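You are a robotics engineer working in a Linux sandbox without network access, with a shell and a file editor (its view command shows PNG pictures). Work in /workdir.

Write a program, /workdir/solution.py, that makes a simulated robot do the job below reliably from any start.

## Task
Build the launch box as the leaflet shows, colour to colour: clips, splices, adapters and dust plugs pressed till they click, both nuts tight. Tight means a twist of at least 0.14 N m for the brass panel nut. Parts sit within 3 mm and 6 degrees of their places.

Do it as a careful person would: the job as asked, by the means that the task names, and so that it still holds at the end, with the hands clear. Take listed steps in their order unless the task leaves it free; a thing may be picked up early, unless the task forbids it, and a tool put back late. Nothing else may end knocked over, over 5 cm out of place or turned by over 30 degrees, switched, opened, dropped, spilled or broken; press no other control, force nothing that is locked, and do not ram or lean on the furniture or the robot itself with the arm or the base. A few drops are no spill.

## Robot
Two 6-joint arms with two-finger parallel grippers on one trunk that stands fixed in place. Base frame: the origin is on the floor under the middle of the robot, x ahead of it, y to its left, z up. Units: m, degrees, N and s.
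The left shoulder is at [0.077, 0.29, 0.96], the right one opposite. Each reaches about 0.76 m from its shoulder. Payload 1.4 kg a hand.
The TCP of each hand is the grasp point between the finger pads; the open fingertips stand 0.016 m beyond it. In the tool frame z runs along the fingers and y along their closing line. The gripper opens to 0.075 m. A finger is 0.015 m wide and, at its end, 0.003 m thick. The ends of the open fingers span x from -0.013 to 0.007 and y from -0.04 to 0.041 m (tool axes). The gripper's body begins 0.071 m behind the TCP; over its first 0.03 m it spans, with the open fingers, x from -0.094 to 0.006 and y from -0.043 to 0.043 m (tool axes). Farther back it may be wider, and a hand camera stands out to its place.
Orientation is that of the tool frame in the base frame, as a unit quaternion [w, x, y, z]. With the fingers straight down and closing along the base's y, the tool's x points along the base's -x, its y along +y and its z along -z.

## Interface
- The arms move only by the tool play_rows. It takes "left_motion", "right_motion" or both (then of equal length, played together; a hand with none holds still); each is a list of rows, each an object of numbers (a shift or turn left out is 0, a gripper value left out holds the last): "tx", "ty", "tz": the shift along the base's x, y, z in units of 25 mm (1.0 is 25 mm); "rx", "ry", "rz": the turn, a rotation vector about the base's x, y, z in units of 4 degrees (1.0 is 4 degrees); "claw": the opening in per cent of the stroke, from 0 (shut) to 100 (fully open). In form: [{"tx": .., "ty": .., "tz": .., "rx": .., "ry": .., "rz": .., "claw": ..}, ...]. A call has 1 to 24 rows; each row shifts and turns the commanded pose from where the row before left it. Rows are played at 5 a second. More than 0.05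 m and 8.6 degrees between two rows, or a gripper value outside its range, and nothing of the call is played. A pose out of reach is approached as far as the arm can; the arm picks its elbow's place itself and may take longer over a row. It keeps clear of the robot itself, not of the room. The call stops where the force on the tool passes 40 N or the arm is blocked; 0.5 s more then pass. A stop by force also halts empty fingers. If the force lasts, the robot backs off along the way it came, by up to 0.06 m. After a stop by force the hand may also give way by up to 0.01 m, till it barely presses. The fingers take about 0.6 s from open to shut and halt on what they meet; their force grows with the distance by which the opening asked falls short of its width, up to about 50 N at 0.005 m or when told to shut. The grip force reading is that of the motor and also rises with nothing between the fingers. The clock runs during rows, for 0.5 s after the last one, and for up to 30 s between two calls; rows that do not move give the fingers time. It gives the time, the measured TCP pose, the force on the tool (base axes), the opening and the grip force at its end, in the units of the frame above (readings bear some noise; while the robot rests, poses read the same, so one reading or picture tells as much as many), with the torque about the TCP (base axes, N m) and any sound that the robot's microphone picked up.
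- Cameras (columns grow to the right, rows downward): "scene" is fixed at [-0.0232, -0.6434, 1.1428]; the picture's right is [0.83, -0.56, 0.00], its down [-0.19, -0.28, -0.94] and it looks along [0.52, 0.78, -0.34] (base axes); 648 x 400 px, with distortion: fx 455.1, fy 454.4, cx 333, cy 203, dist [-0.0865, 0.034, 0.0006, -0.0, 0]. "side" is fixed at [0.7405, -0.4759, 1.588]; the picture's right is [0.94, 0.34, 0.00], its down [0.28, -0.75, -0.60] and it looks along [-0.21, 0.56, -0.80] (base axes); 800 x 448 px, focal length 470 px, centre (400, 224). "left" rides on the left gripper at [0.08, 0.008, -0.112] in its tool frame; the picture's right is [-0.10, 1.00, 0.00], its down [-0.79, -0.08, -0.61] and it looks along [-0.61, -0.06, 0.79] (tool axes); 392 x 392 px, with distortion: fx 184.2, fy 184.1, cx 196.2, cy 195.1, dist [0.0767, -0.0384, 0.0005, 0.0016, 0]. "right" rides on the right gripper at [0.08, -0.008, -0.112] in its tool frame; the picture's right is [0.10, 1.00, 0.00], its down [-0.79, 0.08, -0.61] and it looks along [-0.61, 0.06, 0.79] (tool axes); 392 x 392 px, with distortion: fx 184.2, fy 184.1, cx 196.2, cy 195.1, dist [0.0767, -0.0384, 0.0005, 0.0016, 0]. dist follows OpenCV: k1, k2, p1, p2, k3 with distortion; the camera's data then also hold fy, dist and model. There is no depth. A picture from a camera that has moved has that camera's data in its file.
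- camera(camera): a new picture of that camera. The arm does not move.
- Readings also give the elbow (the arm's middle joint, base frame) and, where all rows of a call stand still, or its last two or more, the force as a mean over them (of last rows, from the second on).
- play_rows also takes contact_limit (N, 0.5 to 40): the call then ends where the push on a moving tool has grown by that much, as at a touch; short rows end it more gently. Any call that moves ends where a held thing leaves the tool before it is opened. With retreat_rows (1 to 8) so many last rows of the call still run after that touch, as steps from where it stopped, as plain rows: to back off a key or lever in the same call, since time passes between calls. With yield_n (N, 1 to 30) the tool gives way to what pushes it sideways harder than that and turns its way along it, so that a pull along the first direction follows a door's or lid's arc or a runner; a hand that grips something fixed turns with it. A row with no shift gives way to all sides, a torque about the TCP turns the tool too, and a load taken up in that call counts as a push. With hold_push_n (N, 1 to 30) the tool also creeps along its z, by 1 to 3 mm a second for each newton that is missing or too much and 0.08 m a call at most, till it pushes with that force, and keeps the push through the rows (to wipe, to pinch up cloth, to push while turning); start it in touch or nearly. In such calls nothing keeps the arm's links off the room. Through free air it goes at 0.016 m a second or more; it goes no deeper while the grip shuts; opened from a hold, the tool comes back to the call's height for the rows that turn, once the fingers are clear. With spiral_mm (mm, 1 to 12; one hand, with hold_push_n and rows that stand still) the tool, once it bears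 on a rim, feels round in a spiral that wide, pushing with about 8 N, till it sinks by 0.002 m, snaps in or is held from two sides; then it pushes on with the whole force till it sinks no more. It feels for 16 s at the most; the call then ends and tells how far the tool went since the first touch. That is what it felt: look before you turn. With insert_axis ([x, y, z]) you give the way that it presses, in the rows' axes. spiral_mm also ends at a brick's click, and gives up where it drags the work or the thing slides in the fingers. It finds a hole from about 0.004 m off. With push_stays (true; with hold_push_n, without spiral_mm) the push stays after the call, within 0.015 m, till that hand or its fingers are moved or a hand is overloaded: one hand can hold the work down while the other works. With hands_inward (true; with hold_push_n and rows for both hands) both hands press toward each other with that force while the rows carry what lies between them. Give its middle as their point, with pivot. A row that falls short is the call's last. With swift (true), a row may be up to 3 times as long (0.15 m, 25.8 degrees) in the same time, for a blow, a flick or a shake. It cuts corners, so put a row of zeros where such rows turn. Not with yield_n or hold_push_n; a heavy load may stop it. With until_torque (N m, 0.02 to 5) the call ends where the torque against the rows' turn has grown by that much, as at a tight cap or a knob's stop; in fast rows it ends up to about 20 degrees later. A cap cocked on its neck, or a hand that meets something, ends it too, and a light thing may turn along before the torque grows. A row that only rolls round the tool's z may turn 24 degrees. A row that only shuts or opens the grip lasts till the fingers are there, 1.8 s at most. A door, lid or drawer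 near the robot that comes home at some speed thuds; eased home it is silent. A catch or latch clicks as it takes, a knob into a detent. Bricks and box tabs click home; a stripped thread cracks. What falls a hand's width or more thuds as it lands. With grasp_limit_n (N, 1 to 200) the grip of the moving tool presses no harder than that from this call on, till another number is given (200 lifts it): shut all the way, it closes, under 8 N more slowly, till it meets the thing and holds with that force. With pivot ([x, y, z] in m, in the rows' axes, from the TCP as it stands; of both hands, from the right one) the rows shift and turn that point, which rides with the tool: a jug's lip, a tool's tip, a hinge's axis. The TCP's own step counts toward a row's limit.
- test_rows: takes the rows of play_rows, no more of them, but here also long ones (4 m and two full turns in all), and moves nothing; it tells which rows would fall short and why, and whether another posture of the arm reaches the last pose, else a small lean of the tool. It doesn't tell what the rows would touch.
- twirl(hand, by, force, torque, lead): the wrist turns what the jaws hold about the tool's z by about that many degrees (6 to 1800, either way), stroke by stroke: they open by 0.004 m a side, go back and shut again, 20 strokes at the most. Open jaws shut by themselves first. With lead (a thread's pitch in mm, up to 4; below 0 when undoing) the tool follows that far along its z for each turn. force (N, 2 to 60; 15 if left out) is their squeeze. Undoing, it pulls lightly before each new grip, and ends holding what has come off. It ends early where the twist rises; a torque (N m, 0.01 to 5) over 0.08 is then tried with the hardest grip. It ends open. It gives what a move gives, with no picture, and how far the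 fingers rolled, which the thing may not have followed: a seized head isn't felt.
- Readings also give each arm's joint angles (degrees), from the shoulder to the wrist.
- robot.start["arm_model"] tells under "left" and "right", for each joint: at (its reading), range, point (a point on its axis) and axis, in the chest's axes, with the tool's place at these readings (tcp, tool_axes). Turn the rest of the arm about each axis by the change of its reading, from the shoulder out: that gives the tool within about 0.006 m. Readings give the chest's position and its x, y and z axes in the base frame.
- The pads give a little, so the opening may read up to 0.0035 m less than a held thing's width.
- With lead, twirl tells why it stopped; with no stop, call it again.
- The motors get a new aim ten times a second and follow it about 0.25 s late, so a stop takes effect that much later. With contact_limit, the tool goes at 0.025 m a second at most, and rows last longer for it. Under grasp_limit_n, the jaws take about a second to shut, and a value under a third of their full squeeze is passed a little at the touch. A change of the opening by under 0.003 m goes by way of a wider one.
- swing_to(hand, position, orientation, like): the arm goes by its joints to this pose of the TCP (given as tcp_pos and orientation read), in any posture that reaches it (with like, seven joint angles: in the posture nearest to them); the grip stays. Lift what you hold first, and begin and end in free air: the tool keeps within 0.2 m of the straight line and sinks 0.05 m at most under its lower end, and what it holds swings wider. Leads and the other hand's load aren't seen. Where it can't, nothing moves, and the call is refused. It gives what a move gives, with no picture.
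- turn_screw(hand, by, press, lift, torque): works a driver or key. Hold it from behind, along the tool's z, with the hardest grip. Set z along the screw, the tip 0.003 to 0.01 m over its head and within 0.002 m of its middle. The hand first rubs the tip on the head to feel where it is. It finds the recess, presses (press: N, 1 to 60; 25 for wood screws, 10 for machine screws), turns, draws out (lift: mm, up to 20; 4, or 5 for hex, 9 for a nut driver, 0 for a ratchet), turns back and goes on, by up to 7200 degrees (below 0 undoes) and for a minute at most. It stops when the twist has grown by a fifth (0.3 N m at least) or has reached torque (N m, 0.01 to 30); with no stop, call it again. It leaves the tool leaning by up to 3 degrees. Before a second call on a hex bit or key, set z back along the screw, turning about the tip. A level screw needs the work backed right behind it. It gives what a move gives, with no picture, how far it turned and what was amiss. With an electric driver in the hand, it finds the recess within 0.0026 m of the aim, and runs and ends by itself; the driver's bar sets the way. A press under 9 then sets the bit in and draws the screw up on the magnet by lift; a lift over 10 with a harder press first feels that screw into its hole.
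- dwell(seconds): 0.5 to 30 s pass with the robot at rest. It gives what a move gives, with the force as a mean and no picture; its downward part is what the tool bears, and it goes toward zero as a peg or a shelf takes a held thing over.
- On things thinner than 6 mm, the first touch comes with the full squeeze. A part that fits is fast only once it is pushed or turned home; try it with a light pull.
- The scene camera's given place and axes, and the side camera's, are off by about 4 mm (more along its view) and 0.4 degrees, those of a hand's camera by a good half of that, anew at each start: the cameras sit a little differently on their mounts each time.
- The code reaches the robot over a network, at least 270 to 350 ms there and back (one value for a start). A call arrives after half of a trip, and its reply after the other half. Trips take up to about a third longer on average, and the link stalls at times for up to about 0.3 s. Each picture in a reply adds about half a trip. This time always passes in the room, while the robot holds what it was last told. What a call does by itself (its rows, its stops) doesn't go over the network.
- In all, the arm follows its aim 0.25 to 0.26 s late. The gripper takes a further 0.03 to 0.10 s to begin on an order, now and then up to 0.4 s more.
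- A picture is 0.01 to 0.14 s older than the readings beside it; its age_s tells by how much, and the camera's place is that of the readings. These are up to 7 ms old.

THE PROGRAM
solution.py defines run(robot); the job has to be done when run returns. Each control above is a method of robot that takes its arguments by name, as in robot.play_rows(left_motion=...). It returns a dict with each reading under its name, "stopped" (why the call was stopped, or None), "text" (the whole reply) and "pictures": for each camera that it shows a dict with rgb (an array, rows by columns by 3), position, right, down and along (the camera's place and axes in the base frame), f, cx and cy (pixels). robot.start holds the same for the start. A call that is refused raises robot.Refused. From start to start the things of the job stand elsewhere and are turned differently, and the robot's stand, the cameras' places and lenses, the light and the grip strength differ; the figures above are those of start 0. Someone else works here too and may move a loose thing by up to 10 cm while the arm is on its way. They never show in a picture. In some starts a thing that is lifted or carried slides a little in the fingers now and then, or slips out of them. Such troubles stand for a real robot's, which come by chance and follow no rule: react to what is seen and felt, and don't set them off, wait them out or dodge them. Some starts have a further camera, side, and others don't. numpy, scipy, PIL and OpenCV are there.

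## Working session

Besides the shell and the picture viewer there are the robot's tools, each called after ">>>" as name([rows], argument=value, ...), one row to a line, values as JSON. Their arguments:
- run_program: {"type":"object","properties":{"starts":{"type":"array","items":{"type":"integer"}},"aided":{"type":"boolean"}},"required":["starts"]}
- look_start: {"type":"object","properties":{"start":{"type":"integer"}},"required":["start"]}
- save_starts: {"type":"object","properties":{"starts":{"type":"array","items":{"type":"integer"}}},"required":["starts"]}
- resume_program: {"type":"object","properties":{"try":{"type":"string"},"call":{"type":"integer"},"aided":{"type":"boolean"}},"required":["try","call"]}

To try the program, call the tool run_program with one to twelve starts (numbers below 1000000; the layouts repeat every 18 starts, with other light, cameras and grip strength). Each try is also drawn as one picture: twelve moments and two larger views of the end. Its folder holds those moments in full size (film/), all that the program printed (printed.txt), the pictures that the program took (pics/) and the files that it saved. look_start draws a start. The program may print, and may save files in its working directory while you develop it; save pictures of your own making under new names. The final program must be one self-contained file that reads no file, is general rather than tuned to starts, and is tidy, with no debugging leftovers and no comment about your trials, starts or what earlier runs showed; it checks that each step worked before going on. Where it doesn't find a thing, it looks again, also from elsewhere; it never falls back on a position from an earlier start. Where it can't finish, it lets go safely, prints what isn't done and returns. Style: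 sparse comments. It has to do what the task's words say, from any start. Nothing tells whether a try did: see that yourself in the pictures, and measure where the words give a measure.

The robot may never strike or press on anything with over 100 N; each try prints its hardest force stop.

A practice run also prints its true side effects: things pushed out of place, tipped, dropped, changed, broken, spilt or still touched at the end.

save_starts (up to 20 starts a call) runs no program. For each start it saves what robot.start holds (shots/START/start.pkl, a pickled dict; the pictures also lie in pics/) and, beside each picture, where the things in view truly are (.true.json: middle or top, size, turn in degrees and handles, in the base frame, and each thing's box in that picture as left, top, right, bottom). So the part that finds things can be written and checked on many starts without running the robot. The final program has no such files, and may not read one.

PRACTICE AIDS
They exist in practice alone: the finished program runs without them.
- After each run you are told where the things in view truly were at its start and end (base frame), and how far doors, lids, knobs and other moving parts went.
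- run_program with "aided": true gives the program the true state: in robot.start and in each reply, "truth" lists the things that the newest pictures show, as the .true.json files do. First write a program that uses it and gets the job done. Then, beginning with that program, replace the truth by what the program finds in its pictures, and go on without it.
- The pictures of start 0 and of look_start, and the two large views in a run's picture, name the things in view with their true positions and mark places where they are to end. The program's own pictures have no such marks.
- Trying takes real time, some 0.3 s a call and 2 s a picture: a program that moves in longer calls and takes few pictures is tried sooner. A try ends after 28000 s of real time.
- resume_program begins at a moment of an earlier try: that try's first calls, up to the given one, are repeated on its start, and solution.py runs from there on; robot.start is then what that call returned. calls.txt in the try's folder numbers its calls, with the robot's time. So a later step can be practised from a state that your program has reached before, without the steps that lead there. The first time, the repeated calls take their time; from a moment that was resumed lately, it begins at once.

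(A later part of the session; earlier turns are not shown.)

>>> run_program(starts=[2,3,5,8,15,17,6,10,11,7,9,13], aided=true)

```text
start 2: the program ran to its end; ended at 1206 s after 764 calls; force stops 0; side effects: launch case is still touched; picture: runs/032_start2/film.png
truly, at the start (base frame, m): launch case middle [0.551, 0.071, 0.769], turned 2.0 degrees; yellow launch spool middle [0.404, 0.229, 0.753], turned 57.0 degrees; orange launch spool middle [0.39, 0.122, 0.753], turned 104.0 degrees; port panel middle [0.535, 0.314, 0.754], turned -94.0 degrees; hub clip middle [0.395, 0.039, 0.746], turned -119.0 degrees; hub clip middle [0.325, 0.111, 0.746], turned -178.0 degrees; mechanical splice middle [0.429, -0.042, 0.743], turned -83.0 degrees; mechanical splice middle [0.535, -0.051, 0.743], turned -159.0 degrees; brass panel nut middle [0.615, -0.097, 0.749], turned 140.0 degrees; brass panel nut middle [0.407, -0.187, 0.749], turned -49.0 degrees; blue panel adapter middle [0.392, -0.319, 0.753], turned 72.0 degrees; blue dust plug middle [0.637, -0.216, 0.75], turned -139.0 degrees; green panel adapter middle [0.505, -0.396, 0.753], turned 102.0 degrees; green dust plug middle [0.428, -0.139, 0.75], turned 100.0 degrees; beige panel adapter middle [0.365, -0.244, 0.753], turned 136.0 degrees; beige dust plug middle [0.395, -0.366, 0.75], turned 57.0 degrees
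truly, at the end (base frame, m): launch case middle [0.412, 0.115, 0.847], turned -116.0 degrees; yellow launch spool middle [0.453, 0.145, 0.833], turned 162.0 degrees; orange launch spool middle [0.413, 0.062, 0.835], turned -72.0 degrees; port panel middle [0.577, 0.41, 0.754], turned -80.0 degrees; hub clip middle [0.413, 0.063, 0.855], turned -85.0 degrees; hub clip middle [0.454, 0.145, 0.853], turned -46.0 degrees; mechanical splice middle [0.346, 0.556, 0.744], turned 8.0 degrees; mechanical splice middle [0.535, -0.051, 0.743], turned -159.0 degrees; brass panel nut middle [0.615, -0.097, 0.749], turned 140.0 degrees; brass panel nut middle [0.407, -0.187, 0.749], turned -49.0 degrees; blue panel adapter middle [0.392, -0.319, 0.753], turned 72.0 degrees; blue dust plug middle [0.637, -0.216, 0.75], turned -139.0 degrees; green panel adapter middle [0.505, -0.396, 0.753], turned 102.0 degrees; green dust plug middle [0.428, -0.139, 0.75], turned 100.0 degrees; beige panel adapter middle [0.365, -0.244, 0.753], turned 136.0 degrees; beige dust plug middle [0.395, -0.366, 0.75], turned 57.0 degrees
troubles 10 last splice 1

start 3: the program ran to its end; ended at 2181 s after 1384 calls; force stops 0; side effects: none; picture: runs/032_start3/film.png
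truly, at the start (base frame, m): launch case middle [0.561, 0.094, 0.769], turned -8.0 degrees; yellow launch spool middle [0.335, 0.336, 0.753], turned 124.0 degrees; orange launch spool middle [0.425, 0.232, 0.753], turned 128.0 degrees; port panel middle [0.578, 0.399, 0.754], turned -66.0 degrees; hub clip middle [0.585, -0.029, 0.746], turned 170.0 degrees; hub clip middle [0.343, 0.261, 0.746], turned 174.0 degrees; mechanical splice middle [0.56, -0.343, 0.743], turned 131.0 degrees; mechanical splice middle [0.626, -0.041, 0.743], turned 123.0 degrees; brass panel nut middle [0.393, 0.094, 0.749], turned -73.0 degrees; brass panel nut middle [0.404, -0.323, 0.749], turned 6.0 degrees; blue panel adapter middle [0.406, -0.225, 0.753], turned -90.0 degrees; blue dust plug middle [0.354, -0.186, 0.75], turned -177.0 degrees; green panel adapter middle [0.337, -0.125, 0.753], turned 77.0 degrees; green dust plug middle [0.437, -0.01, 0.75], turned 157.0 degrees; beige panel adapter middle [0.572, -0.12, 0.753], turned 78.0 degrees; beige dust plug middle [0.684, -0.201, 0.75], turned 123.0 degrees
truly, at the end (base frame, m): launch case middle [0.387, 0.505, 0.769], turned 95.0 degrees; yellow launch spool middle [0.368, 0.457, 0.757], turned 106.0 degrees; orange launch spool middle [0.359, 0.548, 0.757], turned 88.0 degrees; port panel middle [0.387, 0.505, 0.804], turned 95.0 degrees; hub clip middle [0.359, 0.549, 0.777], turned -64.0 degrees; hub clip middle [0.367, 0.457, 0.777], turned 126.0 degrees; brass panel nut middle [0.409, 0.419, 0.802], turned -7.0 degrees; brass panel nut middle [0.393, 0.594, 0.802], turned 177.0 degrees; blue panel adapter middle [0.43, 0.455, 0.794], turned -84.0 degrees; blue dust plug middle [0.43, 0.455, 0.81], turned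 -85.0 degrees; green panel adapter middle [0.427, 0.491, 0.794], turned -84.0 degrees; green dust plug middle [0.427, 0.491, 0.81], turned -86.0 degrees; beige panel adapter middle [0.423, 0.526, 0.794], turned 95.0 degrees; beige dust plug middle [0.423, 0.526, 0.81], turned -84.0 degrees; teal panel adapter middle [0.42, 0.562, 0.794], turned -85.0 degrees; teal dust plug middle [0.42, 0.562, 0.81], turned -85.0 degrees
troubles 1 last teal dust plug

start 5: the program ran to its end; ended at 798 s after 499 calls; force stops 0; side effects: none; picture: runs/032_start5/film.png
truly, at the start (base frame, m): launch case middle [0.546, 0.114, 0.769], turned -89.0 degrees; yellow launch spool middle [0.397, 0.496, 0.753], turned -15.0 degrees; orange launch spool middle [0.396, 0.193, 0.753], turned -174.0 degrees; port panel middle [0.577, 0.442, 0.754], turned -139.0 degrees; hub clip middle [0.368, -0.023, 0.746], turned 45.0 degrees; hub clip middle [0.406, 0.267, 0.746], turned -17.0 degrees; mechanical splice middle [0.492, -0.155, 0.743], turned -85.0 degrees; mechanical splice middle [0.654, 0.294, 0.743], turned -112.0 degrees; brass panel nut middle [0.396, -0.272, 0.749], turned 100.0 degrees; brass panel nut middle [0.657, -0.241, 0.749], turned -27.0 degrees; blue panel adapter middle [0.656, -0.041, 0.753], turned 132.0 degrees; blue dust plug middle [0.443, -0.198, 0.75], turned -178.0 degrees; green panel adapter middle [0.469, -0.044, 0.753], turned 18.0 degrees; green dust plug middle [0.392, -0.064, 0.75], turned 75.0 degrees; beige panel adapter middle [0.462, -0.086, 0.753], turned 160.0 degrees; beige dust plug middle [0.642, -0.14, 0.75], turned 150.0 degrees
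truly, at the end (base frame, m): launch case middle [0.448, 0.213, 0.769], turned -101.0 degrees; yellow launch spool middle [0.481, 0.254, 0.757], turned 2.0 degrees; orange launch spool middle [0.462, 0.163, 0.757], turned -155.0 degrees; port panel middle [0.617, 0.39, 0.754], turned -138.0 degrees; hub clip middle [0.462, 0.163, 0.777], turned 85.0 degrees; hub clip middle [0.48, 0.254, 0.777], turned -95.0 degrees; mechanical splice middle [0.492, -0.155, 0.743], turned -85.0 degrees; mechanical splice middle [0.419, 0.256, 0.76], turned -101.0 degrees; brass panel nut middle [0.396, -0.272, 0.749], turned 100.0 degrees; brass panel nut middle [0.657, -0.241, 0.749], turned -27.0 degrees; blue panel adapter middle [0.656, -0.041, 0.753], turned 132.0 degrees; blue dust plug middle [0.443, -0.198, 0.75], turned -178.0 degrees; green panel adapter middle [0.469, -0.044, 0.753], turned 18.0 degrees; green dust plug middle [0.392, -0.064, 0.75], turned 75.0 degrees; beige panel adapter middle [0.462, -0.086, 0.753], turned 160.0 degrees; beige dust plug middle [0.642, -0.14, 0.75], turned 150.0 degrees
troubles 0 last splice 2

start 8: the program ran to its end; ended at 2683 s after 1907 calls; force stops 1, the hardest at 40 N; side effects: launch plug beige is still touched; picture: runs/032_start8/film.png
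truly, at the start (base frame, m): launch case middle [0.539, 0.146, 0.769], turned 172.0 degrees; yellow launch spool middle [0.422, 0.287, 0.753], turned -55.0 degrees; orange launch spool middle [0.342, 0.411, 0.753], turned 0.0 degrees; port panel middle [0.51, 0.422, 0.754], turned -178.0 degrees; hub clip middle [0.336, -0.033, 0.746], turned -28.0 degrees; hub clip middle [0.456, -0.004, 0.746], turned 0.0 degrees; mechanical splice middle [0.344, 0.132, 0.743], turned 33.0 degrees; mechanical splice middle [0.448, -0.265, 0.743], turned -165.0 degrees; brass panel nut middle [0.358, -0.103, 0.749], turned 173.0 degrees; brass panel nut middle [0.596, -0.162, 0.749], turned -102.0 degrees; blue panel adapter middle [0.38, 0.214, 0.753], turned -138.0 degrees; blue dust plug middle [0.381, -0.034, 0.75], turned 67.0 degrees; green panel adapter middle [0.566, 0.009, 0.753], turned -170.0 degrees; green dust plug middle [0.298, -0.094, 0.75], turned -167.0 degrees; beige panel adapter middle [0.634, -0.094, 0.753], turned 116.0 degrees; beige dust plug middle [0.493, 0.005, 0.75], turned 69.0 degrees
truly, at the end (base frame, m): launch case middle [0.481, 0.212, 0.769], turned -103.0 degrees; yellow launch spool middle [0.515, 0.252, 0.757], turned -28.0 degrees; orange launch spool middle [0.495, 0.162, 0.757], turned -39.0 degrees; port panel middle [0.481, 0.213, 0.804], turned -103.0 degrees; hub clip middle [0.515, 0.252, 0.777], turned 18.0 degrees; hub clip middle [0.494, 0.162, 0.777], turned 47.0 degrees; mechanical splice middle [0.454, 0.255, 0.76], turned -103.0 degrees; mechanical splice middle [0.438, 0.185, 0.76], turned -103.0 degrees; brass panel nut middle [0.487, 0.301, 0.802], turned -141.0 degrees; brass panel nut middle [0.448, 0.129, 0.802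], turned 103.0 degrees; blue panel adapter middle [0.457, 0.274, 0.794], turned -104.0 degrees; blue dust plug middle [0.457, 0.274, 0.81], turned -104.0 degrees; green panel adapter middle [0.448, 0.239, 0.794], turned -104.0 degrees; green dust plug middle [0.448, 0.239, 0.81], turned -103.0 degrees; beige panel adapter middle [0.44, 0.204, 0.794], turned 76.0 degrees; beige dust plug middle [0.443, 0.205, 0.854], turned 77.0 degrees
troubles 10 last beige dust plug

start 15: the program ran to its end; ended at 2402 s after 1575 calls; force stops 0; side effects: none; picture: runs/032_start15/film.png
truly, at the start (base frame, m): launch case middle [0.505, 0.21, 0.769], turned -90.0 degrees; yellow launch spool middle [0.364, 0.502, 0.753], turned 94.0 degrees; orange launch spool middle [0.427, 0.421, 0.753], turned -104.0 degrees; port panel middle [0.583, 0.519, 0.754], turned 86.0 degrees; hub clip middle [0.612, 0.353, 0.746], turned 66.0 degrees; hub clip middle [0.628, 0.209, 0.746], turned 122.0 degrees; mechanical splice middle [0.319, 0.253, 0.743], turned -99.0 degrees; mechanical splice middle [0.402, 0.301, 0.743], turned 118.0 degrees; brass panel nut middle [0.663, -0.111, 0.749], turned 24.0 degrees; brass panel nut middle [0.611, 0.102, 0.749], turned -66.0 degrees; blue panel adapter middle [0.394, -0.157, 0.753], turned -127.0 degrees; blue dust plug middle [0.618, 0.295, 0.75], turned 28.0 degrees; green panel adapter middle [0.37, 0.232, 0.753], turned -18.0 degrees; green dust plug middle [0.372, -0.055, 0.75], turned 126.0 degrees; beige panel adapter middle [0.5, -0.031, 0.759], turned 1.0 degrees; beige dust plug middle [0.567, 0.368, 0.75], turned -141.0 degrees
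truly, at the end (base frame, m): launch case middle [0.464, 0.272, 0.769], turned -74.0 degrees; yellow launch spool middle [0.475, 0.323, 0.757], turned 77.0 degrees; orange launch spool middle [0.5, 0.234, 0.757], turned 81.0 degrees; port panel middle [0.464, 0.272, 0.804], turned -75.0 degrees; hub clip middle [0.475, 0.322, 0.777], turned -99.0 degrees; hub clip middle [0.5, 0.234, 0.777], turned 42.0 degrees; mechanical splice middle [0.439, 0.227, 0.76], turned -74.0 degrees; mechanical splice middle [0.42, 0.296, 0.76], turned 106.0 degrees; brass panel nut middle [0.475, 0.183, 0.802], turned -129.0 degrees; brass panel nut middle [0.427, 0.352, 0.802], turned -96.0 degrees; blue panel adapter middle [0.413, 0.314, 0.794], turned -74.0 degrees; blue dust plug middle [0.413, 0.314, 0.81], turned 106.0 degrees; green panel adapter middle [0.423, 0.279, 0.794], turned 105.0 degrees; green dust plug middle [0.423, 0.279, 0.81], turned 106.0 degrees; beige panel adapter middle [0.433, 0.244, 0.794], turned -75.0 degrees; beige dust plug middle [0.433, 0.244, 0.81], turned 105.0 degrees
troubles 3 last teal dust plug

start 17: the program ran to its end; ended at 2427 s after 1522 calls; force stops 0; side effects: none; picture: runs/032_start17/film.png
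truly, at the start (base frame, m): launch case middle [0.515, -0.039, 0.769], turned -90.0 degrees; yellow launch spool middle [0.36, 0.109, 0.753], turned -115.0 degrees; orange launch spool middle [0.386, -0.017, 0.753], turned 63.0 degrees; port panel middle [0.515, 0.288, 0.754], turned 45.0 degrees; hub clip middle [0.318, -0.006, 0.746], turned 97.0 degrees; hub clip middle [0.485, 0.125, 0.746], turned -111.0 degrees; mechanical splice middle [0.623, -0.039, 0.743], turned -35.0 degrees; mechanical splice middle [0.411, -0.326, 0.743], turned -47.0 degrees; brass panel nut middle [0.628, -0.188, 0.749], turned -143.0 degrees; brass panel nut middle [0.636, -0.248, 0.749], turned -84.0 degrees; blue panel adapter middle [0.492, -0.332, 0.759], turned 86.0 degrees; blue dust plug middle [0.389, -0.171, 0.75], turned 43.0 degrees; green panel adapter middle [0.492, -0.282, 0.759], turned 165.0 degrees; green dust plug middle [0.578, -0.377, 0.75], turned 69.0 degrees; beige panel adapter middle [0.425, -0.176, 0.753], turned 11.0 degrees; beige dust plug middle [0.371, -0.414, 0.75], turned -82.0 degrees
truly, at the end (base frame, m): launch case middle [0.444, 0.423, 0.769], turned -70.0 degrees; yellow launch spool middle [0.451, 0.474, 0.757], turned -62.0 degrees; orange launch spool middle [0.483, 0.389, 0.757], turned -141.0 degrees; port panel middle [0.444, 0.424, 0.804], turned -70.0 degrees; hub clip middle [0.483, 0.388, 0.777], turned 158.0 degrees; hub clip middle [0.451, 0.475, 0.777], turned -1.0 degrees; mechanical splice middle [0.423, 0.377, 0.76], turned -69.0 degrees; mechanical splice middle [0.398, 0.445, 0.76], turned -69.0 degrees; brass panel nut middle [0.401, 0.501, 0.802], turned 126.0 degrees; brass panel nut middle [0.462, 0.336, 0.802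], turned 153.0 degrees; blue panel adapter middle [0.39, 0.462, 0.794], turned -71.0 degrees; blue dust plug middle [0.39, 0.462, 0.81], turned 110.0 degrees; green panel adapter middle [0.402, 0.428, 0.794], turned 111.0 degrees; green dust plug middle [0.402, 0.428, 0.81], turned -71.0 degrees; beige panel adapter middle [0.415, 0.394, 0.794], turned -70.0 degrees; beige dust plug middle [0.415, 0.394, 0.81], turned -71.0 degrees
troubles 0 last teal dust plug

start 6: the program ran to its end; ended at 2778 s after 1950 calls; force stops 0; side effects: none; picture: runs/032_start6/film.png
truly, at the start (base frame, m): launch case middle [0.545, 0.181, 0.769], turned -86.0 degrees; yellow launch spool middle [0.436, 0.499, 0.753], turned -42.0 degrees; orange launch spool middle [0.448, 0.339, 0.753], turned -12.0 degrees; port panel middle [0.61, 0.435, 0.754], turned 67.0 degrees; hub clip middle [0.685, 0.11, 0.746], turned -69.0 degrees; hub clip middle [0.417, 0.207, 0.746], turned 55.0 degrees; mechanical splice middle [0.694, 0.185, 0.743], turned -67.0 degrees; mechanical splice middle [0.446, -0.02, 0.756], turned 1.0 degrees; brass panel nut middle [0.487, -0.242, 0.749], turned 100.0 degrees; brass panel nut middle [0.407, -0.211, 0.749], turned 87.0 degrees; blue panel adapter middle [0.696, -0.118, 0.753], turned -169.0 degrees; blue dust plug middle [0.385, -0.119, 0.75], turned 8.0 degrees; green panel adapter middle [0.377, 0.266, 0.753], turned 35.0 degrees; green dust plug middle [0.618, -0.115, 0.75], turned -58.0 degrees; beige panel adapter middle [0.464, 0.024, 0.746], turned 17.0 degrees; beige dust plug middle [0.372, 0.211, 0.75], turned 62.0 degrees
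truly, at the end (base frame, m): launch case middle [0.435, 0.413, 0.769], turned 87.0 degrees; yellow launch spool middle [0.408, 0.368, 0.757], turned 140.0 degrees; orange launch spool middle [0.413, 0.459, 0.757], turned 95.0 degrees; port panel middle [0.435, 0.412, 0.804], turned 87.0 degrees; hub clip middle [0.413, 0.46, 0.777], turned 55.0 degrees; hub clip middle [0.408, 0.368, 0.777], turned -2.0 degrees; mechanical splice middle [0.468, 0.374, 0.76], turned -93.0 degrees; mechanical splice middle [0.473, 0.446, 0.76], turned 86.0 degrees; brass panel nut middle [0.443, 0.324, 0.802], turned 160.0 degrees; brass panel nut middle [0.454, 0.5, 0.802], turned 151.0 degrees; blue panel adapter middle [0.47, 0.356, 0.794], turned 86.0 degrees; blue dust plug middle [0.385, -0.119, 0.75], turned 8.0 degrees; green panel adapter middle [0.472, 0.392, 0.794], turned 88.0 degrees; green dust plug middle [0.618, -0.115, 0.75], turned -58.0 degrees; beige panel adapter middle [0.432, 0.173, 0.753], turned 88.0 degrees; beige dust plug middle [0.372, 0.211, 0.75], turned 62.0 degrees
troubles 8 last beige adapter

start 10: the program ran to its end; ended at 2264 s after 1441 calls; force stops 0; side effects: launch plug beige is still touched; picture: runs/032_start10/film.png
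truly, at the start (base frame, m): launch case middle [0.493, 0.204, 0.769], turned 91.0 degrees; yellow launch spool middle [0.43, 0.589, 0.753], turned 175.0 degrees; orange launch spool middle [0.374, 0.364, 0.753], turned -128.0 degrees; port panel middle [0.558, 0.411, 0.754], turned -3.0 degrees; hub clip middle [0.305, 0.307, 0.746], turned -1.0 degrees; hub clip middle [0.376, 0.221, 0.746], turned -62.0 degrees; mechanical splice middle [0.434, -0.064, 0.743], turned 128.0 degrees; mechanical splice middle [0.603, 0.212, 0.743], turned 140.0 degrees; brass panel nut middle [0.331, 0.059, 0.749], turned 21.0 degrees; brass panel nut middle [0.358, 0.274, 0.749], turned 28.0 degrees; blue panel adapter middle [0.628, -0.012, 0.753], turned 164.0 degrees; blue dust plug middle [0.501, -0.018, 0.757], turned -85.0 degrees; green panel adapter middle [0.528, -0.21, 0.753], turned -180.0 degrees; green dust plug middle [0.53, -0.139, 0.75], turned -104.0 degrees; beige panel adapter middle [0.597, 0.067, 0.753], turned -168.0 degrees; beige dust plug middle [0.459, -0.149, 0.75], turned -142.0 degrees
truly, at the end (base frame, m): launch case middle [0.486, 0.212, 0.769], turned -90.0 degrees; yellow launch spool middle [0.511, 0.259, 0.757], turned -123.0 degrees; orange launch spool middle [0.511, 0.167, 0.757], turned -138.0 degrees; port panel middle [0.486, 0.212, 0.804], turned -90.0 degrees; hub clip middle [0.51, 0.258, 0.777], turned 72.0 degrees; hub clip middle [0.51, 0.166, 0.777], turned -73.0 degrees; mechanical splice middle [0.45, 0.176, 0.76], turned 90.0 degrees; mechanical splice middle [0.45, 0.248, 0.76], turned -90.0 degrees; brass panel nut middle [0.472, 0.124, 0.802], turned 110.0 degrees; brass panel nut middle [0.472, 0.3, 0.802], turned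 105.0 degrees; blue panel adapter middle [0.448, 0.266, 0.794], turned -90.0 degrees; blue dust plug middle [0.448, 0.266, 0.81], turned 89.0 degrees; green panel adapter middle [0.448, 0.23, 0.794], turned -91.0 degrees; green dust plug middle [0.448, 0.23, 0.81], turned -90.0 degrees; beige panel adapter middle [0.448, 0.194, 0.794], turned 88.0 degrees; beige dust plug middle [0.45, 0.195, 0.854], turned -90.0 degrees
troubles 10 last beige dust plug

start 11: the program ran to its end; ended at 2617 s after 1674 calls; force stops 0; side effects: none; picture: runs/032_start11/film.png
truly, at the start (base frame, m): launch case middle [0.555, 0.11, 0.769], turned -90.0 degrees; yellow launch spool middle [0.445, 0.325, 0.753], turned 44.0 degrees; orange launch spool middle [0.458, 0.443, 0.753], turned -75.0 degrees; port panel middle [0.604, 0.369, 0.754], turned 92.0 degrees; hub clip middle [0.451, -0.103, 0.746], turned -180.0 degrees; hub clip middle [0.71, 0.063, 0.746], turned -91.0 degrees; mechanical splice middle [0.416, 0.238, 0.743], turned 2.0 degrees; mechanical splice middle [0.445, 0.103, 0.743], turned 133.0 degrees; brass panel nut middle [0.4, 0.14, 0.749], turned -2.0 degrees; brass panel nut middle [0.478, -0.251, 0.749], turned -60.0 degrees; blue panel adapter middle [0.682, -0.08, 0.753], turned 31.0 degrees; blue dust plug middle [0.368, -0.166, 0.75], turned 40.0 degrees; green panel adapter middle [0.689, 0.115, 0.753], turned 119.0 degrees; green dust plug middle [0.699, -0.124, 0.75], turned -5.0 degrees; beige panel adapter middle [0.467, -0.193, 0.753], turned -19.0 degrees; beige dust plug middle [0.434, -0.042, 0.75], turned 4.0 degrees
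truly, at the end (base frame, m): launch case middle [0.456, 0.275, 0.769], turned 88.0 degrees; yellow launch spool middle [0.43, 0.23, 0.757], turned 16.0 degrees; orange launch spool middle [0.433, 0.322, 0.757], turned 147.0 degrees; port panel middle [0.455, 0.275, 0.804], turned 87.0 degrees; hub clip middle [0.43, 0.23, 0.777], turned -116.0 degrees; hub clip middle [0.434, 0.322, 0.777], turned 31.0 degrees; mechanical splice middle [0.49, 0.237, 0.76], turned -93.0 degrees; mechanical splice middle [0.493, 0.309, 0.76], turned -92.0 degrees; brass panel nut middle [0.466, 0.186, 0.802], turned 97.0 degrees; brass panel nut middle [0.473, 0.362, 0.802], turned 131.0 degrees; blue panel adapter middle [0.491, 0.22, 0.794], turned -93.0 degrees; blue dust plug middle [0.491, 0.22, 0.81], turned 88.0 degrees; green panel adapter middle [0.492, 0.256, 0.794], turned 87.0 degrees; green dust plug middle [0.492, 0.256, 0.81], turned -93.0 degrees; beige panel adapter middle [0.494, 0.292, 0.794], turned 88.0 degrees; beige dust plug middle [0.494, 0.292, 0.81], turned 87.0 degrees
troubles 6 last teal dust plug

start 7: the program ran to its end; ended at 2870 s after 2037 calls; force stops 0; side effects: none; picture: runs/032_start7/film.png
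truly, at the start (base frame, m): launch case middle [0.502, 0.205, 0.769], turned -89.0 degrees; yellow launch spool middle [0.43, 0.647, 0.753], turned -122.0 degrees; orange launch spool middle [0.361, 0.471, 0.753], turned -97.0 degrees; port panel middle [0.551, 0.442, 0.754], turned -5.0 degrees; hub clip middle [0.363, 0.256, 0.746], turned 40.0 degrees; hub clip middle [0.664, 0.217, 0.746], turned 31.0 degrees; mechanical splice middle [0.665, 0.222, 0.756], turned 119.0 degrees; mechanical splice middle [0.596, -0.039, 0.743], turned 151.0 degrees; brass panel nut middle [0.4, -0.072, 0.749], turned -35.0 degrees; brass panel nut middle [0.407, -0.172, 0.749], turned -106.0 degrees; blue panel adapter middle [0.369, -0.024, 0.753], turned -95.0 degrees; blue dust plug middle [0.684, 0.073, 0.75], turned 165.0 degrees; green panel adapter middle [0.368, 0.065, 0.753], turned -82.0 degrees; green dust plug middle [0.507, 0.057, 0.75], turned 160.0 degrees; beige panel adapter middle [0.613, -0.105, 0.753], turned 135.0 degrees; beige dust plug middle [0.61, 0.331, 0.75], turned -160.0 degrees
truly, at the end (base frame, m): launch case middle [0.479, 0.241, 0.769], turned -77.0 degrees; orange launch spool middle [0.513, 0.201, 0.757], turned -117.0 degrees; port panel middle [0.479, 0.242, 0.804], turned -77.0 degrees; hub clip middle [0.493, 0.291, 0.777], turned 173.0 degrees; hub clip middle [0.512, 0.201, 0.777], turned -144.0 degrees; mechanical splice middle [0.436, 0.268, 0.76], turned 103.0 degrees; mechanical splice middle [0.452, 0.198, 0.76], turned 103.0 degrees; brass panel nut middle [0.446, 0.323, 0.802], turned -8.0 degrees; brass panel nut middle [0.485, 0.152, 0.802], turned 7.0 degrees; blue panel adapter middle [0.43, 0.286, 0.794], turned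 104.0 degrees; blue dust plug middle [0.43, 0.286, 0.81], turned -78.0 degrees; green panel adapter middle [0.438, 0.251, 0.794], turned -77.0 degrees; green dust plug middle [0.438, 0.251, 0.81], turned 103.0 degrees; beige panel adapter middle [0.446, 0.216, 0.794], turned 102.0 degrees; beige dust plug middle [0.446, 0.216, 0.81], turned 102.0 degrees; teal panel adapter middle [0.454, 0.181, 0.794], turned 102.0 degrees
troubles 3 last teal dust plug

start 9: the program ran to its end; ended at 1423 s after 915 calls; force stops 0; side effects: launch case is still touched; picture: runs/032_start9/film.png
truly, at the start (base frame, m): launch case middle [0.552, 0.169, 0.769], turned -91.0 degrees; yellow launch spool middle [0.514, 0.467, 0.753], turned -14.0 degrees; orange launch spool middle [0.414, 0.471, 0.753], turned -16.0 degrees; port panel middle [0.742, 0.482, 0.754], turned -91.0 degrees; hub clip middle [0.639, 0.336, 0.746], turned 86.0 degrees; hub clip middle [0.701, 0.243, 0.746], turned 23.0 degrees; mechanical splice middle [0.697, 0.271, 0.743], turned -36.0 degrees; mechanical splice middle [0.451, 0.23, 0.743], turned -103.0 degrees; brass panel nut middle [0.415, -0.066, 0.749], turned -17.0 degrees; brass panel nut middle [0.468, 0.005, 0.749], turned -102.0 degrees; blue panel adapter middle [0.398, -0.017, 0.753], turned 25.0 degrees; blue dust plug middle [0.658, 0.128, 0.75], turned -91.0 degrees; green panel adapter middle [0.397, -0.18, 0.753], turned -52.0 degrees; green dust plug middle [0.731, -0.085, 0.75], turned -109.0 degrees; beige panel adapter middle [0.671, -0.117, 0.753], turned -170.0 degrees; beige dust plug middle [0.727, 0.005, 0.75], turned 53.0 degrees
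truly, at the end (base frame, m): launch case middle [0.455, 0.299, 0.847], turned 86.0 degrees; yellow launch spool middle [0.427, 0.255, 0.834], turned 153.0 degrees; orange launch spool middle [0.431, 0.369, 0.851], turned -176.0 degrees; port panel middle [0.742, 0.482, 0.754], turned -91.0 degrees; hub clip middle [0.427, 0.255, 0.854], turned -102.0 degrees; hub clip middle [0.409, 0.289, 0.833], turned 3.0 degrees; mechanical splice middle [0.488, 0.26, 0.837], turned -94.0 degrees; mechanical splice middle [0.441, 0.3, 0.825], turned -100.0 degrees; brass panel nut middle [0.415, -0.066, 0.749], turned -17.0 degrees; brass panel nut middle [0.468, 0.005, 0.749], turned -102.0 degrees; blue panel adapter middle [0.398, -0.017, 0.753], turned 25.0 degrees; blue dust plug middle [0.658, 0.144, 0.746], turned 89.0 degrees; green panel adapter middle [0.397, -0.18, 0.753], turned -52.0 degrees; green dust plug middle [0.731, -0.085, 0.75], turned -109.0 degrees; beige panel adapter middle [0.671, -0.117, 0.753], turned -170.0 degrees; beige dust plug middle [0.727, 0.005, 0.75], turned 53.0 degrees
troubles 10 last splice 2

start 13: the program ran to its end; ended at 2418 s after 1540 calls; force stops 0; side effects: none; picture: runs/032_start13/film.png
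truly, at the start (base frame, m): launch case middle [0.571, 0.042, 0.769], turned 69.0 degrees; yellow launch spool middle [0.411, 0.316, 0.753], turned 31.0 degrees; orange launch spool middle [0.355, 0.145, 0.753], turned -29.0 degrees; port panel middle [0.616, 0.367, 0.754], turned 119.0 degrees; hub clip middle [0.434, -0.064, 0.746], turned -174.0 degrees; hub clip middle [0.339, 0.247, 0.746], turned 76.0 degrees; mechanical splice middle [0.533, -0.112, 0.743], turned 48.0 degrees; mechanical splice middle [0.642, -0.18, 0.743], turned -44.0 degrees; brass panel nut middle [0.335, -0.173, 0.749], turned 19.0 degrees; brass panel nut middle [0.433, -0.121, 0.749], turned -175.0 degrees; blue panel adapter middle [0.515, -0.157, 0.759], turned 92.0 degrees; blue dust plug middle [0.47, -0.361, 0.75], turned 147.0 degrees; green panel adapter middle [0.375, -0.344, 0.753], turned -73.0 degrees; green dust plug middle [0.347, -0.21, 0.75], turned -105.0 degrees; beige panel adapter middle [0.645, -0.244, 0.753], turned -149.0 degrees; beige dust plug middle [0.381, -0.172, 0.75], turned 114.0 degrees
truly, at the end (base frame, m): launch case middle [0.412, 0.479, 0.769], turned 102.0 degrees; yellow launch spool middle [0.397, 0.429, 0.757], turned -12.0 degrees; orange launch spool middle [0.379, 0.519, 0.757], turned -28.0 degrees; port panel middle [0.412, 0.479, 0.804], turned 102.0 degrees; hub clip middle [0.379, 0.52, 0.777], turned 89.0 degrees; hub clip middle [0.397, 0.429, 0.777], turned 10.0 degrees; mechanical splice middle [0.454, 0.451, 0.76], turned -79.0 degrees; mechanical splice middle [0.439, 0.522, 0.76], turned 102.0 degrees; brass panel nut middle [0.407, 0.568, 0.802], turned -47.0 degrees; brass panel nut middle [0.443, 0.396, 0.802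], turned -84.0 degrees; blue panel adapter middle [0.461, 0.434, 0.794], turned 102.0 degrees; blue dust plug middle [0.461, 0.434, 0.81], turned 101.0 degrees; green panel adapter middle [0.453, 0.469, 0.794], turned 102.0 degrees; green dust plug middle [0.453, 0.469, 0.81], turned 101.0 degrees; beige panel adapter middle [0.446, 0.504, 0.794], turned -77.0 degrees; beige dust plug middle [0.446, 0.504, 0.81], turned -79.0 degrees
troubles 2 last teal dust plug
```

```bash
cd /workdir; for s in 2 3 5 8 15 17 6 10 11 7 9 13; do echo "== $s"; grep -E "Trying again|Giving up|Not done|ENOUGH|END|Traceback|Error|  !.*(force|thud|crack|pop)" runs/032_start$s/trace.txt | cut -c1-130 | uniq -c; done
```

```text
== 2
      1 Trying again: the case is not where it was.
      4 Trying again: the fingers have missed the splice.
      1 Trying again: the spool is not where it was.
      1   ! 607 play_rows None ['heard: pop']
      1 Trying again: the panel is not to be seen.
      1 Giving up: the place for the case is not free.
      1 Not done: splice 1, splice 2, panel, nut 1, nut 2, blue adapter, green adapter, beige adapter, teal adapter, blue dust plug, green
      2 Trying again: the place for the case is not free.
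      1 ENOUGH
      1 END t 1206 calls 764 cpu 128 pics 260
== 3
      1 Trying again: the clip is not where it was.
      1 END t 2181 calls 1384 cpu 74 pics 320
== 5
      7 Trying again: no way to move the splice.
      1 Giving up: no way to move the splice.
      1 Not done: splice 2, panel, nut 1, nut 2, blue adapter, green adapter, beige adapter, teal adapter, blue dust plug, green dust plug
      1 END t 798 calls 499 cpu 51 pics 144
== 8
      1   ! 319 swing_to stopped (left hand): the force on the tool passed its limit at 40 N (the readings are from after the stop); the c
      1 Trying again: the left arm stopped: stopped (left hand): the force on the tool passed its limit at 40 N (the readings are from aft
      1 Trying again: the seat of the splice is out of reach.
      1 Trying again: the fingers have missed the adapter.
      2 Trying again: the adapter does not go in.
      5 Trying again: the plug has moved in the fingers.
      1 ENOUGH
      1 END t 2683 calls 1907 cpu 94 pics 452
== 15
      1 Trying again: the seat of the clip is out of reach.
      1 Trying again: the adapter does not go in.
      1 Trying again: the plug has moved in the fingers.
      1 END t 2402 calls 1575 cpu 88 pics 389
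== 17
      1   ! 405 swing_to None ['heard: pop']
      1 END t 2426 calls 1522 cpu 80 pics 350
== 6
      1 Trying again: the adapter is not where it was.
      3 Trying again: the fingers have missed the adapter.
      1 Trying again: the fingers do not get down beside the adapter.
      2 Trying again: the adapter does not go in.
      1 Giving up: the adapter does not go in.
      1 Not done: beige adapter, teal adapter, blue dust plug, green dust plug, beige dust plug, teal dust plug
      1 END t 2778 calls 1950 cpu 93 pics 442
== 10
      1 Trying again: the seat of the clip is out of reach.
      1 Trying again: the fingers have missed the splice.
      1 Trying again: the adapter has moved in the fingers.
      7 Trying again: the plug has moved in the fingers.
      1 ENOUGH
      1 END t 2264 calls 1441 cpu 88 pics 357
== 11
      2 Trying again: a pose is out of reach.
      1 Trying again: the nut is not where it was.
      1 Trying again: the fingers have missed the nut.
      1 Trying again: the fingers do not get down beside the plug.
      1 Trying again: the plug does not go in.
      1 END t 2617 calls 1674 cpu 96 pics 392
== 7
      1 Trying again: the splice does not go in.
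      2 Trying again: the adapter does not go in.
      1 END t 2869 calls 2037 cpu 94 pics 486
== 9
      1 Trying again: the splice is not where it was.
      1   ! 642 swing_to None ['heard: pop']
      1 Trying again: the case is not where it was.
      1   ! 653 play_rows None ['heard: pop']
      1   ! 662 play_rows None ['heard: pop']
      1 Trying again: the case is not to be seen.
      1 Trying again: the case is not where it was.
      4 Trying again: the place for the case is not free.
      1 Giving up: the place for the case is not free.
      1 Not done: splice 2, panel, nut 1, nut 2, blue adapter, green adapter, beige adapter, teal adapter, blue dust plug, green dust plug
      1 Trying again: the place for the case is not free.
      1 ENOUGH
      1 END t 1423 calls 915 cpu 90 pics 259
== 13
      1 Trying again: the seat of the clip is out of reach.
      1 Trying again: the plug does not go in.
      1 END t 2418 calls 1540 cpu 83 pics 366
```

```bash
cd /workdir; sed -n '/do clip on the orange/,$p' runs/032_start2/trace.txt | grep -v weak | cut -c1-165 | head -90
```

```text
  384 #267 do clip on the orange spool
  384 #267  inspect clip/1(397,39,0.1 y0 t0)
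            -> True clip/1(398,40,0.0 y-2 t0)
  391 #271  take left clip/1(398,40,0.0 y-2 t0) G(c2.8 p0 o40)
            -> width 22.8 grip [ 0.93  1.   -3.04 -0.07 -0.2  -1.09]
  409 #287  fit clip on the orange spool
         touch 1 aim [0. 0.] at [0.27 0.56] out [-0.17 -0.99] rot [-0.1  -0.09  0.39] sunk 5.7 F [-2.4 -0.6  2.4] J6 -76
  ! 303 play_rows None ['heard: snap']
  437 #306 do splice 1
  437 #306  inspect splice/7(430,-42,-2.0 y0 t0)
            -> True splice/7(430,-43,0.0 y96 t0)
  449 #312  shift splice/7(430,-43,0.0 y96 t0)
  449 #312   take right splice/7(430,-43,0.0 y96 t0) G(c0.3 p10 o22)
             -> width 5.3 grip [ 1.5   0.22  2.22 -0.   -0.59  0.  ]
  474 #325   set_down right 
  485 #334  inspect splice/7(349,36,0.0 y118 t0)
            -> True splice/7(350,35,0.0 y118 t0)
  498 #339  take left splice/7(350,35,0.0 y118 t0) G(c4.2 p0 o22)
            -> width 5.3 grip [-0.9  -0.09  2.12 -0.    0.83  0.  ]
  513 #350  fit splice 1
         touch 1 aim [0. 0.] at [-0.44 -0.27] out [-0.56 -0.83] rot [-0.11  0.55  0.7 ] sunk 4.9 F [-0.5  0.7  3.6] J6 -52
Trying again: the case is not where it was.
  547 #375 set_down left 
  564 #386 do splice 1
  564 #386  bring_case 
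  564 #386   locate case/None(406,480,0.0 y75 t0)
  657 #437  inspect splice/7(350,40,0.0 y-160 t0)
            -> True splice/7(350,41,16.7 y20 t11)
  665 #441  shift splice/7(350,41,16.7 y20 t11)
  665 #441   take left splice/7(350,41,16.7 y20 t11) G(c4.9 p20 o54)
Trying again: the fingers have missed the splice.
  686 #454 do splice 1
  686 #454  bring_case 
  686 #454   locate case/None(371,87,0.0 y20 t0)
  689 #456  inspect splice/7(350,42,16.6 y26 t11)
            -> True splice/7(351,40,15.9 y21 t0)
  694 #460  shift splice/7(351,40,15.9 y21 t0)
  694 #460   take left splice/7(351,40,15.9 y21 t0) G(c10.1 p20 o54)
Trying again: the fingers have missed the splice.
  716 #476 do splice 1
  716 #476  bring_case 
  716 #476   locate case/None(371,88,0.0 y21 t0)
  718 #478  inspect splice/7(351,40,15.8 y21 t0)
            -> True splice/7(352,41,17.0 y22 t0)
  723 #482  shift splice/7(352,41,17.0 y22 t0)
  723 #482   take left splice/7(352,41,17.0 y22 t0) G(c15.9 p0 o22)
             -> width 5.3 grip [ 0.33  0.44 -0.11  0.   -0.02 -0.  ]
  745 #495   set_down left 
  761 #505  inspect splice/7(416,423,0.0 y-35 t0)
            -> True splice/7(413,418,0.0 y142 t0)
  766 #509  take left splice/7(413,418,0.0 y142 t0) G(c4.3 p0 o22)
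Trying again: the fingers have missed the splice.
  783 #522 do splice 1
  783 #522  bring_case 
  783 #522   locate case/None(372,87,0.0 y21 t0)
  842 #556   shift case/None(459,408,0.0 y-33 t0)
  842 #556    inspect splice/7(420,412,4.1 y141 t0)
              -> True splice/7(410,398,19.2 y148 t0)
  856 #560    shift splice/7(410,398,19.2 y148 t0)
  856 #560     take left splice/7(410,398,19.2 y148 t0) G(c5.0 p0 o54)
Trying again: the fingers have missed the splice.
  875 #573 do splice 1
  875 #573  bring_case 
  875 #573   locate case/None(459,408,0.0 y-33 t0)
  877 #575   shift case/None(459,410,0.0 y-33 t0)
  877 #575    inspect spool/2(433,456,5.7 y44 t130)
              -> True spool/2(433,455,0.0 y47 t90)
  889 #579    shift spool/2(433,455,0.0 y47 t90)
  889 #579     take left spool/2(433,455,0.0 y47 t90) G(c1.1 p20 o72)
Trying again: the spool is not where it was.
  899 #584 do splice 1
  899 #584  bring_case 
  899 #584   locate case/None(459,410,0.0 y-33 t0)
  901 #586   shift case/None(458,409,0.0 y-33 t0)
  901 #586    inspect spool/3(443,471,5.0 y-3 t0)
              -> False spool/3(443,471,5.0 y-3 t0)
  914 #590   locate case/None(458,409,0.0 y-33 t0)
  916 #592   shift case/None(458,410,0.0 y-32 t0)
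  916 #592    clear place/None(433,269,0.0 y74 t0) case/None(458,410,0.0 y-32 t0)
  916 #592     inspect splice/7(409,398,19.2 y148 t0)
               -> True splice/7(408,399,22.1 y148 t0)
  928 #596     shift splice/7(408,399,22.1 y148 t0)
  928 #596      take left splice/7(408,399,22.1 y148 t0) G(c9.3 p0 o54)
  ! 607 play_rows None ['heard: pop']
                -> width 29.0 grip [-0.35  1.42 -0.54  0.18 -0.   -0.  ]
  944 #607      set_down left 
  955 #615     locate panel/None(538,310,0.0 y-94 t0)
Trying again: the panel is not to be seen.
 1161 #737 do splice 1
 1161 #737  bring_case 
```

```bash
cd /workdir; sed -n '/do splice 1/,$p' runs/032_start9/trace.txt | grep -v weak | cut -c1-165 | head -64; sed -n '/do splice 2/,$p' runs/032_start5/trace.txt | head -12 | cut -c1-150
```

```text
  761 #497 do splice 1
  761 #497  inspect splice/7(699,275,0.0 y144 t0)
            -> True splice/7(698,276,0.0 y144 t0)
  768 #501  shift splice/7(698,276,0.0 y144 t0)
  768 #501   take left splice/7(698,276,0.0 y144 t0) G(c2.7 p48 o22)
             -> width 5.3 grip [ 0.17  0.    2.42 -0.    0.16 -0.  ]
  782 #511   set_down left 
  794 #519  inspect splice/7(452,200,0.0 y-149 t0)
            -> True splice/7(453,199,0.0 y31 t0)
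  800 #523  take left splice/7(453,199,0.0 y31 t0) G(c3.2 p0 o22)
            -> width 5.5 grip [-1.57  0.12  4.41  0.   -0.58  0.  ]
  816 #535  fit splice 1
         touch 1 aim [0. 0.] at [-1.1  -0.15] out [-0.5  -0.87] rot [-0.23  0.29  0.76] sunk 0.6 F [-2.9 -3.2  4. ] J6 -52
  ! 558 play_rows None ['heard: snap']
  851 #561 do splice 2
  851 #561  inspect splice/7(455,315,1.4 y0 t0)
            -> True splice/7(457,318,0.0 y78 t0)
  858 #565  take left splice/7(457,318,0.0 y78 t0) G(c4.6 p0 o22)
            -> width 5.5 grip [-1.33  0.3   2.48 -0.   -0.28  0.  ]
  878 #579  fit splice 2
         touch 1 aim [0. 0.] at [ 1.9  -0.13] out [-0.34 -0.94] rot [-0.76  0.1  -0.03] sunk 3.6 F [-0.8  0.2  3.9] J6 -62
         touch 2 aim [-0.25  0.  ] at [ 1.76 -0.17] out [-0.33 -0.94] rot [-0.87  0.24 -0.07] sunk 3.7 F [-2.3 -0.5  2.1] J6 -62
         touch 3 aim [-0.25  0.  ] at [ 0.36 -0.12] out [-0.34 -0.94] rot [-0.82 -0.15 -0.49] sunk 5.3 F [-5.1 -1.8  2.3] J6 -61
         touch 4 aim [-0.75 -0.  ] at [-1.65 -0.6 ] out [-0.34 -0.94] rot [-0.65 -0.33  0.09] sunk 4.1 F [1.4 0.  2.2] J6 -62
  ! 641 play_rows None ['heard: snap']
  ! 642 swing_to None ['heard: pop']
  ! 643 swing_to None ['heard: snap']
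Trying again: the case is not where it was.
  972 #652 set_down left 
  ! 653 play_rows None ['heard: pop']
  ! 662 play_rows None ['heard: pop']
  992 #662 do splice 2
  992 #662  bring_case 
  992 #662   locate case/None(431,464,0.0 y-89 t0)
Trying again: the case is not to be seen.
 1268 #815 do splice 2
 1268 #815  bring_case 
 1268 #815   locate case/None(431,464,0.0 y-89 t0)
 1329 #851   shift case/None(633,460,0.0 y129 t0)
 1329 #851    clear place/None(455,272,0.0 y-98 t0) case/None(633,460,0.0 y129 t0)
 1329 #851    take left case/None(633,460,0.0 y129 t0) G(c1.3 p28 o19)
Trying again: the case is not where it was.
 1342 #859 do splice 2
 1342 #859  bring_case 
 1342 #859   locate case/None(632,462,0.0 y129 t0)
 1344 #861   shift case/None(632,461,0.0 y130 t0)
 1344 #861    clear place/None(448,262,0.0 y87 t0) case/None(632,461,0.0 y130 t0)
 1344 #861    take left case/None(632,461,0.0 y130 t0) G(c2.0 p20 o19)
              -> width 2.9 grip [ 0.13 -2.69  2.44 -1.24 -0.09 -0.04]
 1368 #879    set_down left 
Trying again: the place for the case is not free.
 1378 #886 set_down left 
Trying again: the place for the case is not free.
 1389 #893 set_down left 
Trying again: the place for the case is not free.
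 1400 #900 set_down left 
Trying again: the place for the case is not free.
 1410 #907 set_down left 
Giving up: the place for the case is not free.
Not done: splice 2, panel, nut 1, nut 2, blue adapter, green adapter, beige adapter, teal adapter, blue dust plug, green dust plug, beige dust plug, teal dust plug
 1416 #911 set_down left 
Trying again: the place for the case is not free.
 1423 #915 set_down left 
ENOUGH
  605 #412 do splice 2
  605 #412  inspect splice/7(503,-149,-2.8 y0 t0)
            -> True splice/7(503,-148,0.0 y96 t0)
  615 #417  shift splice/7(503,-148,0.0 y96 t0)
Trying again: no way to move the splice.
  621 #420 do splice 2
  621 #420  bring_case 
  621 #420   locate case/None(454,221,0.0 y-101 t0)
  628 #423  inspect splice/7(503,-148,0.0 y96 t0)
            -> True splice/7(503,-147,0.0 y96 t0)
  639 #428  shift splice/7(503,-147,0.0 y96 t0)
Trying again: no way to move the splice.
```

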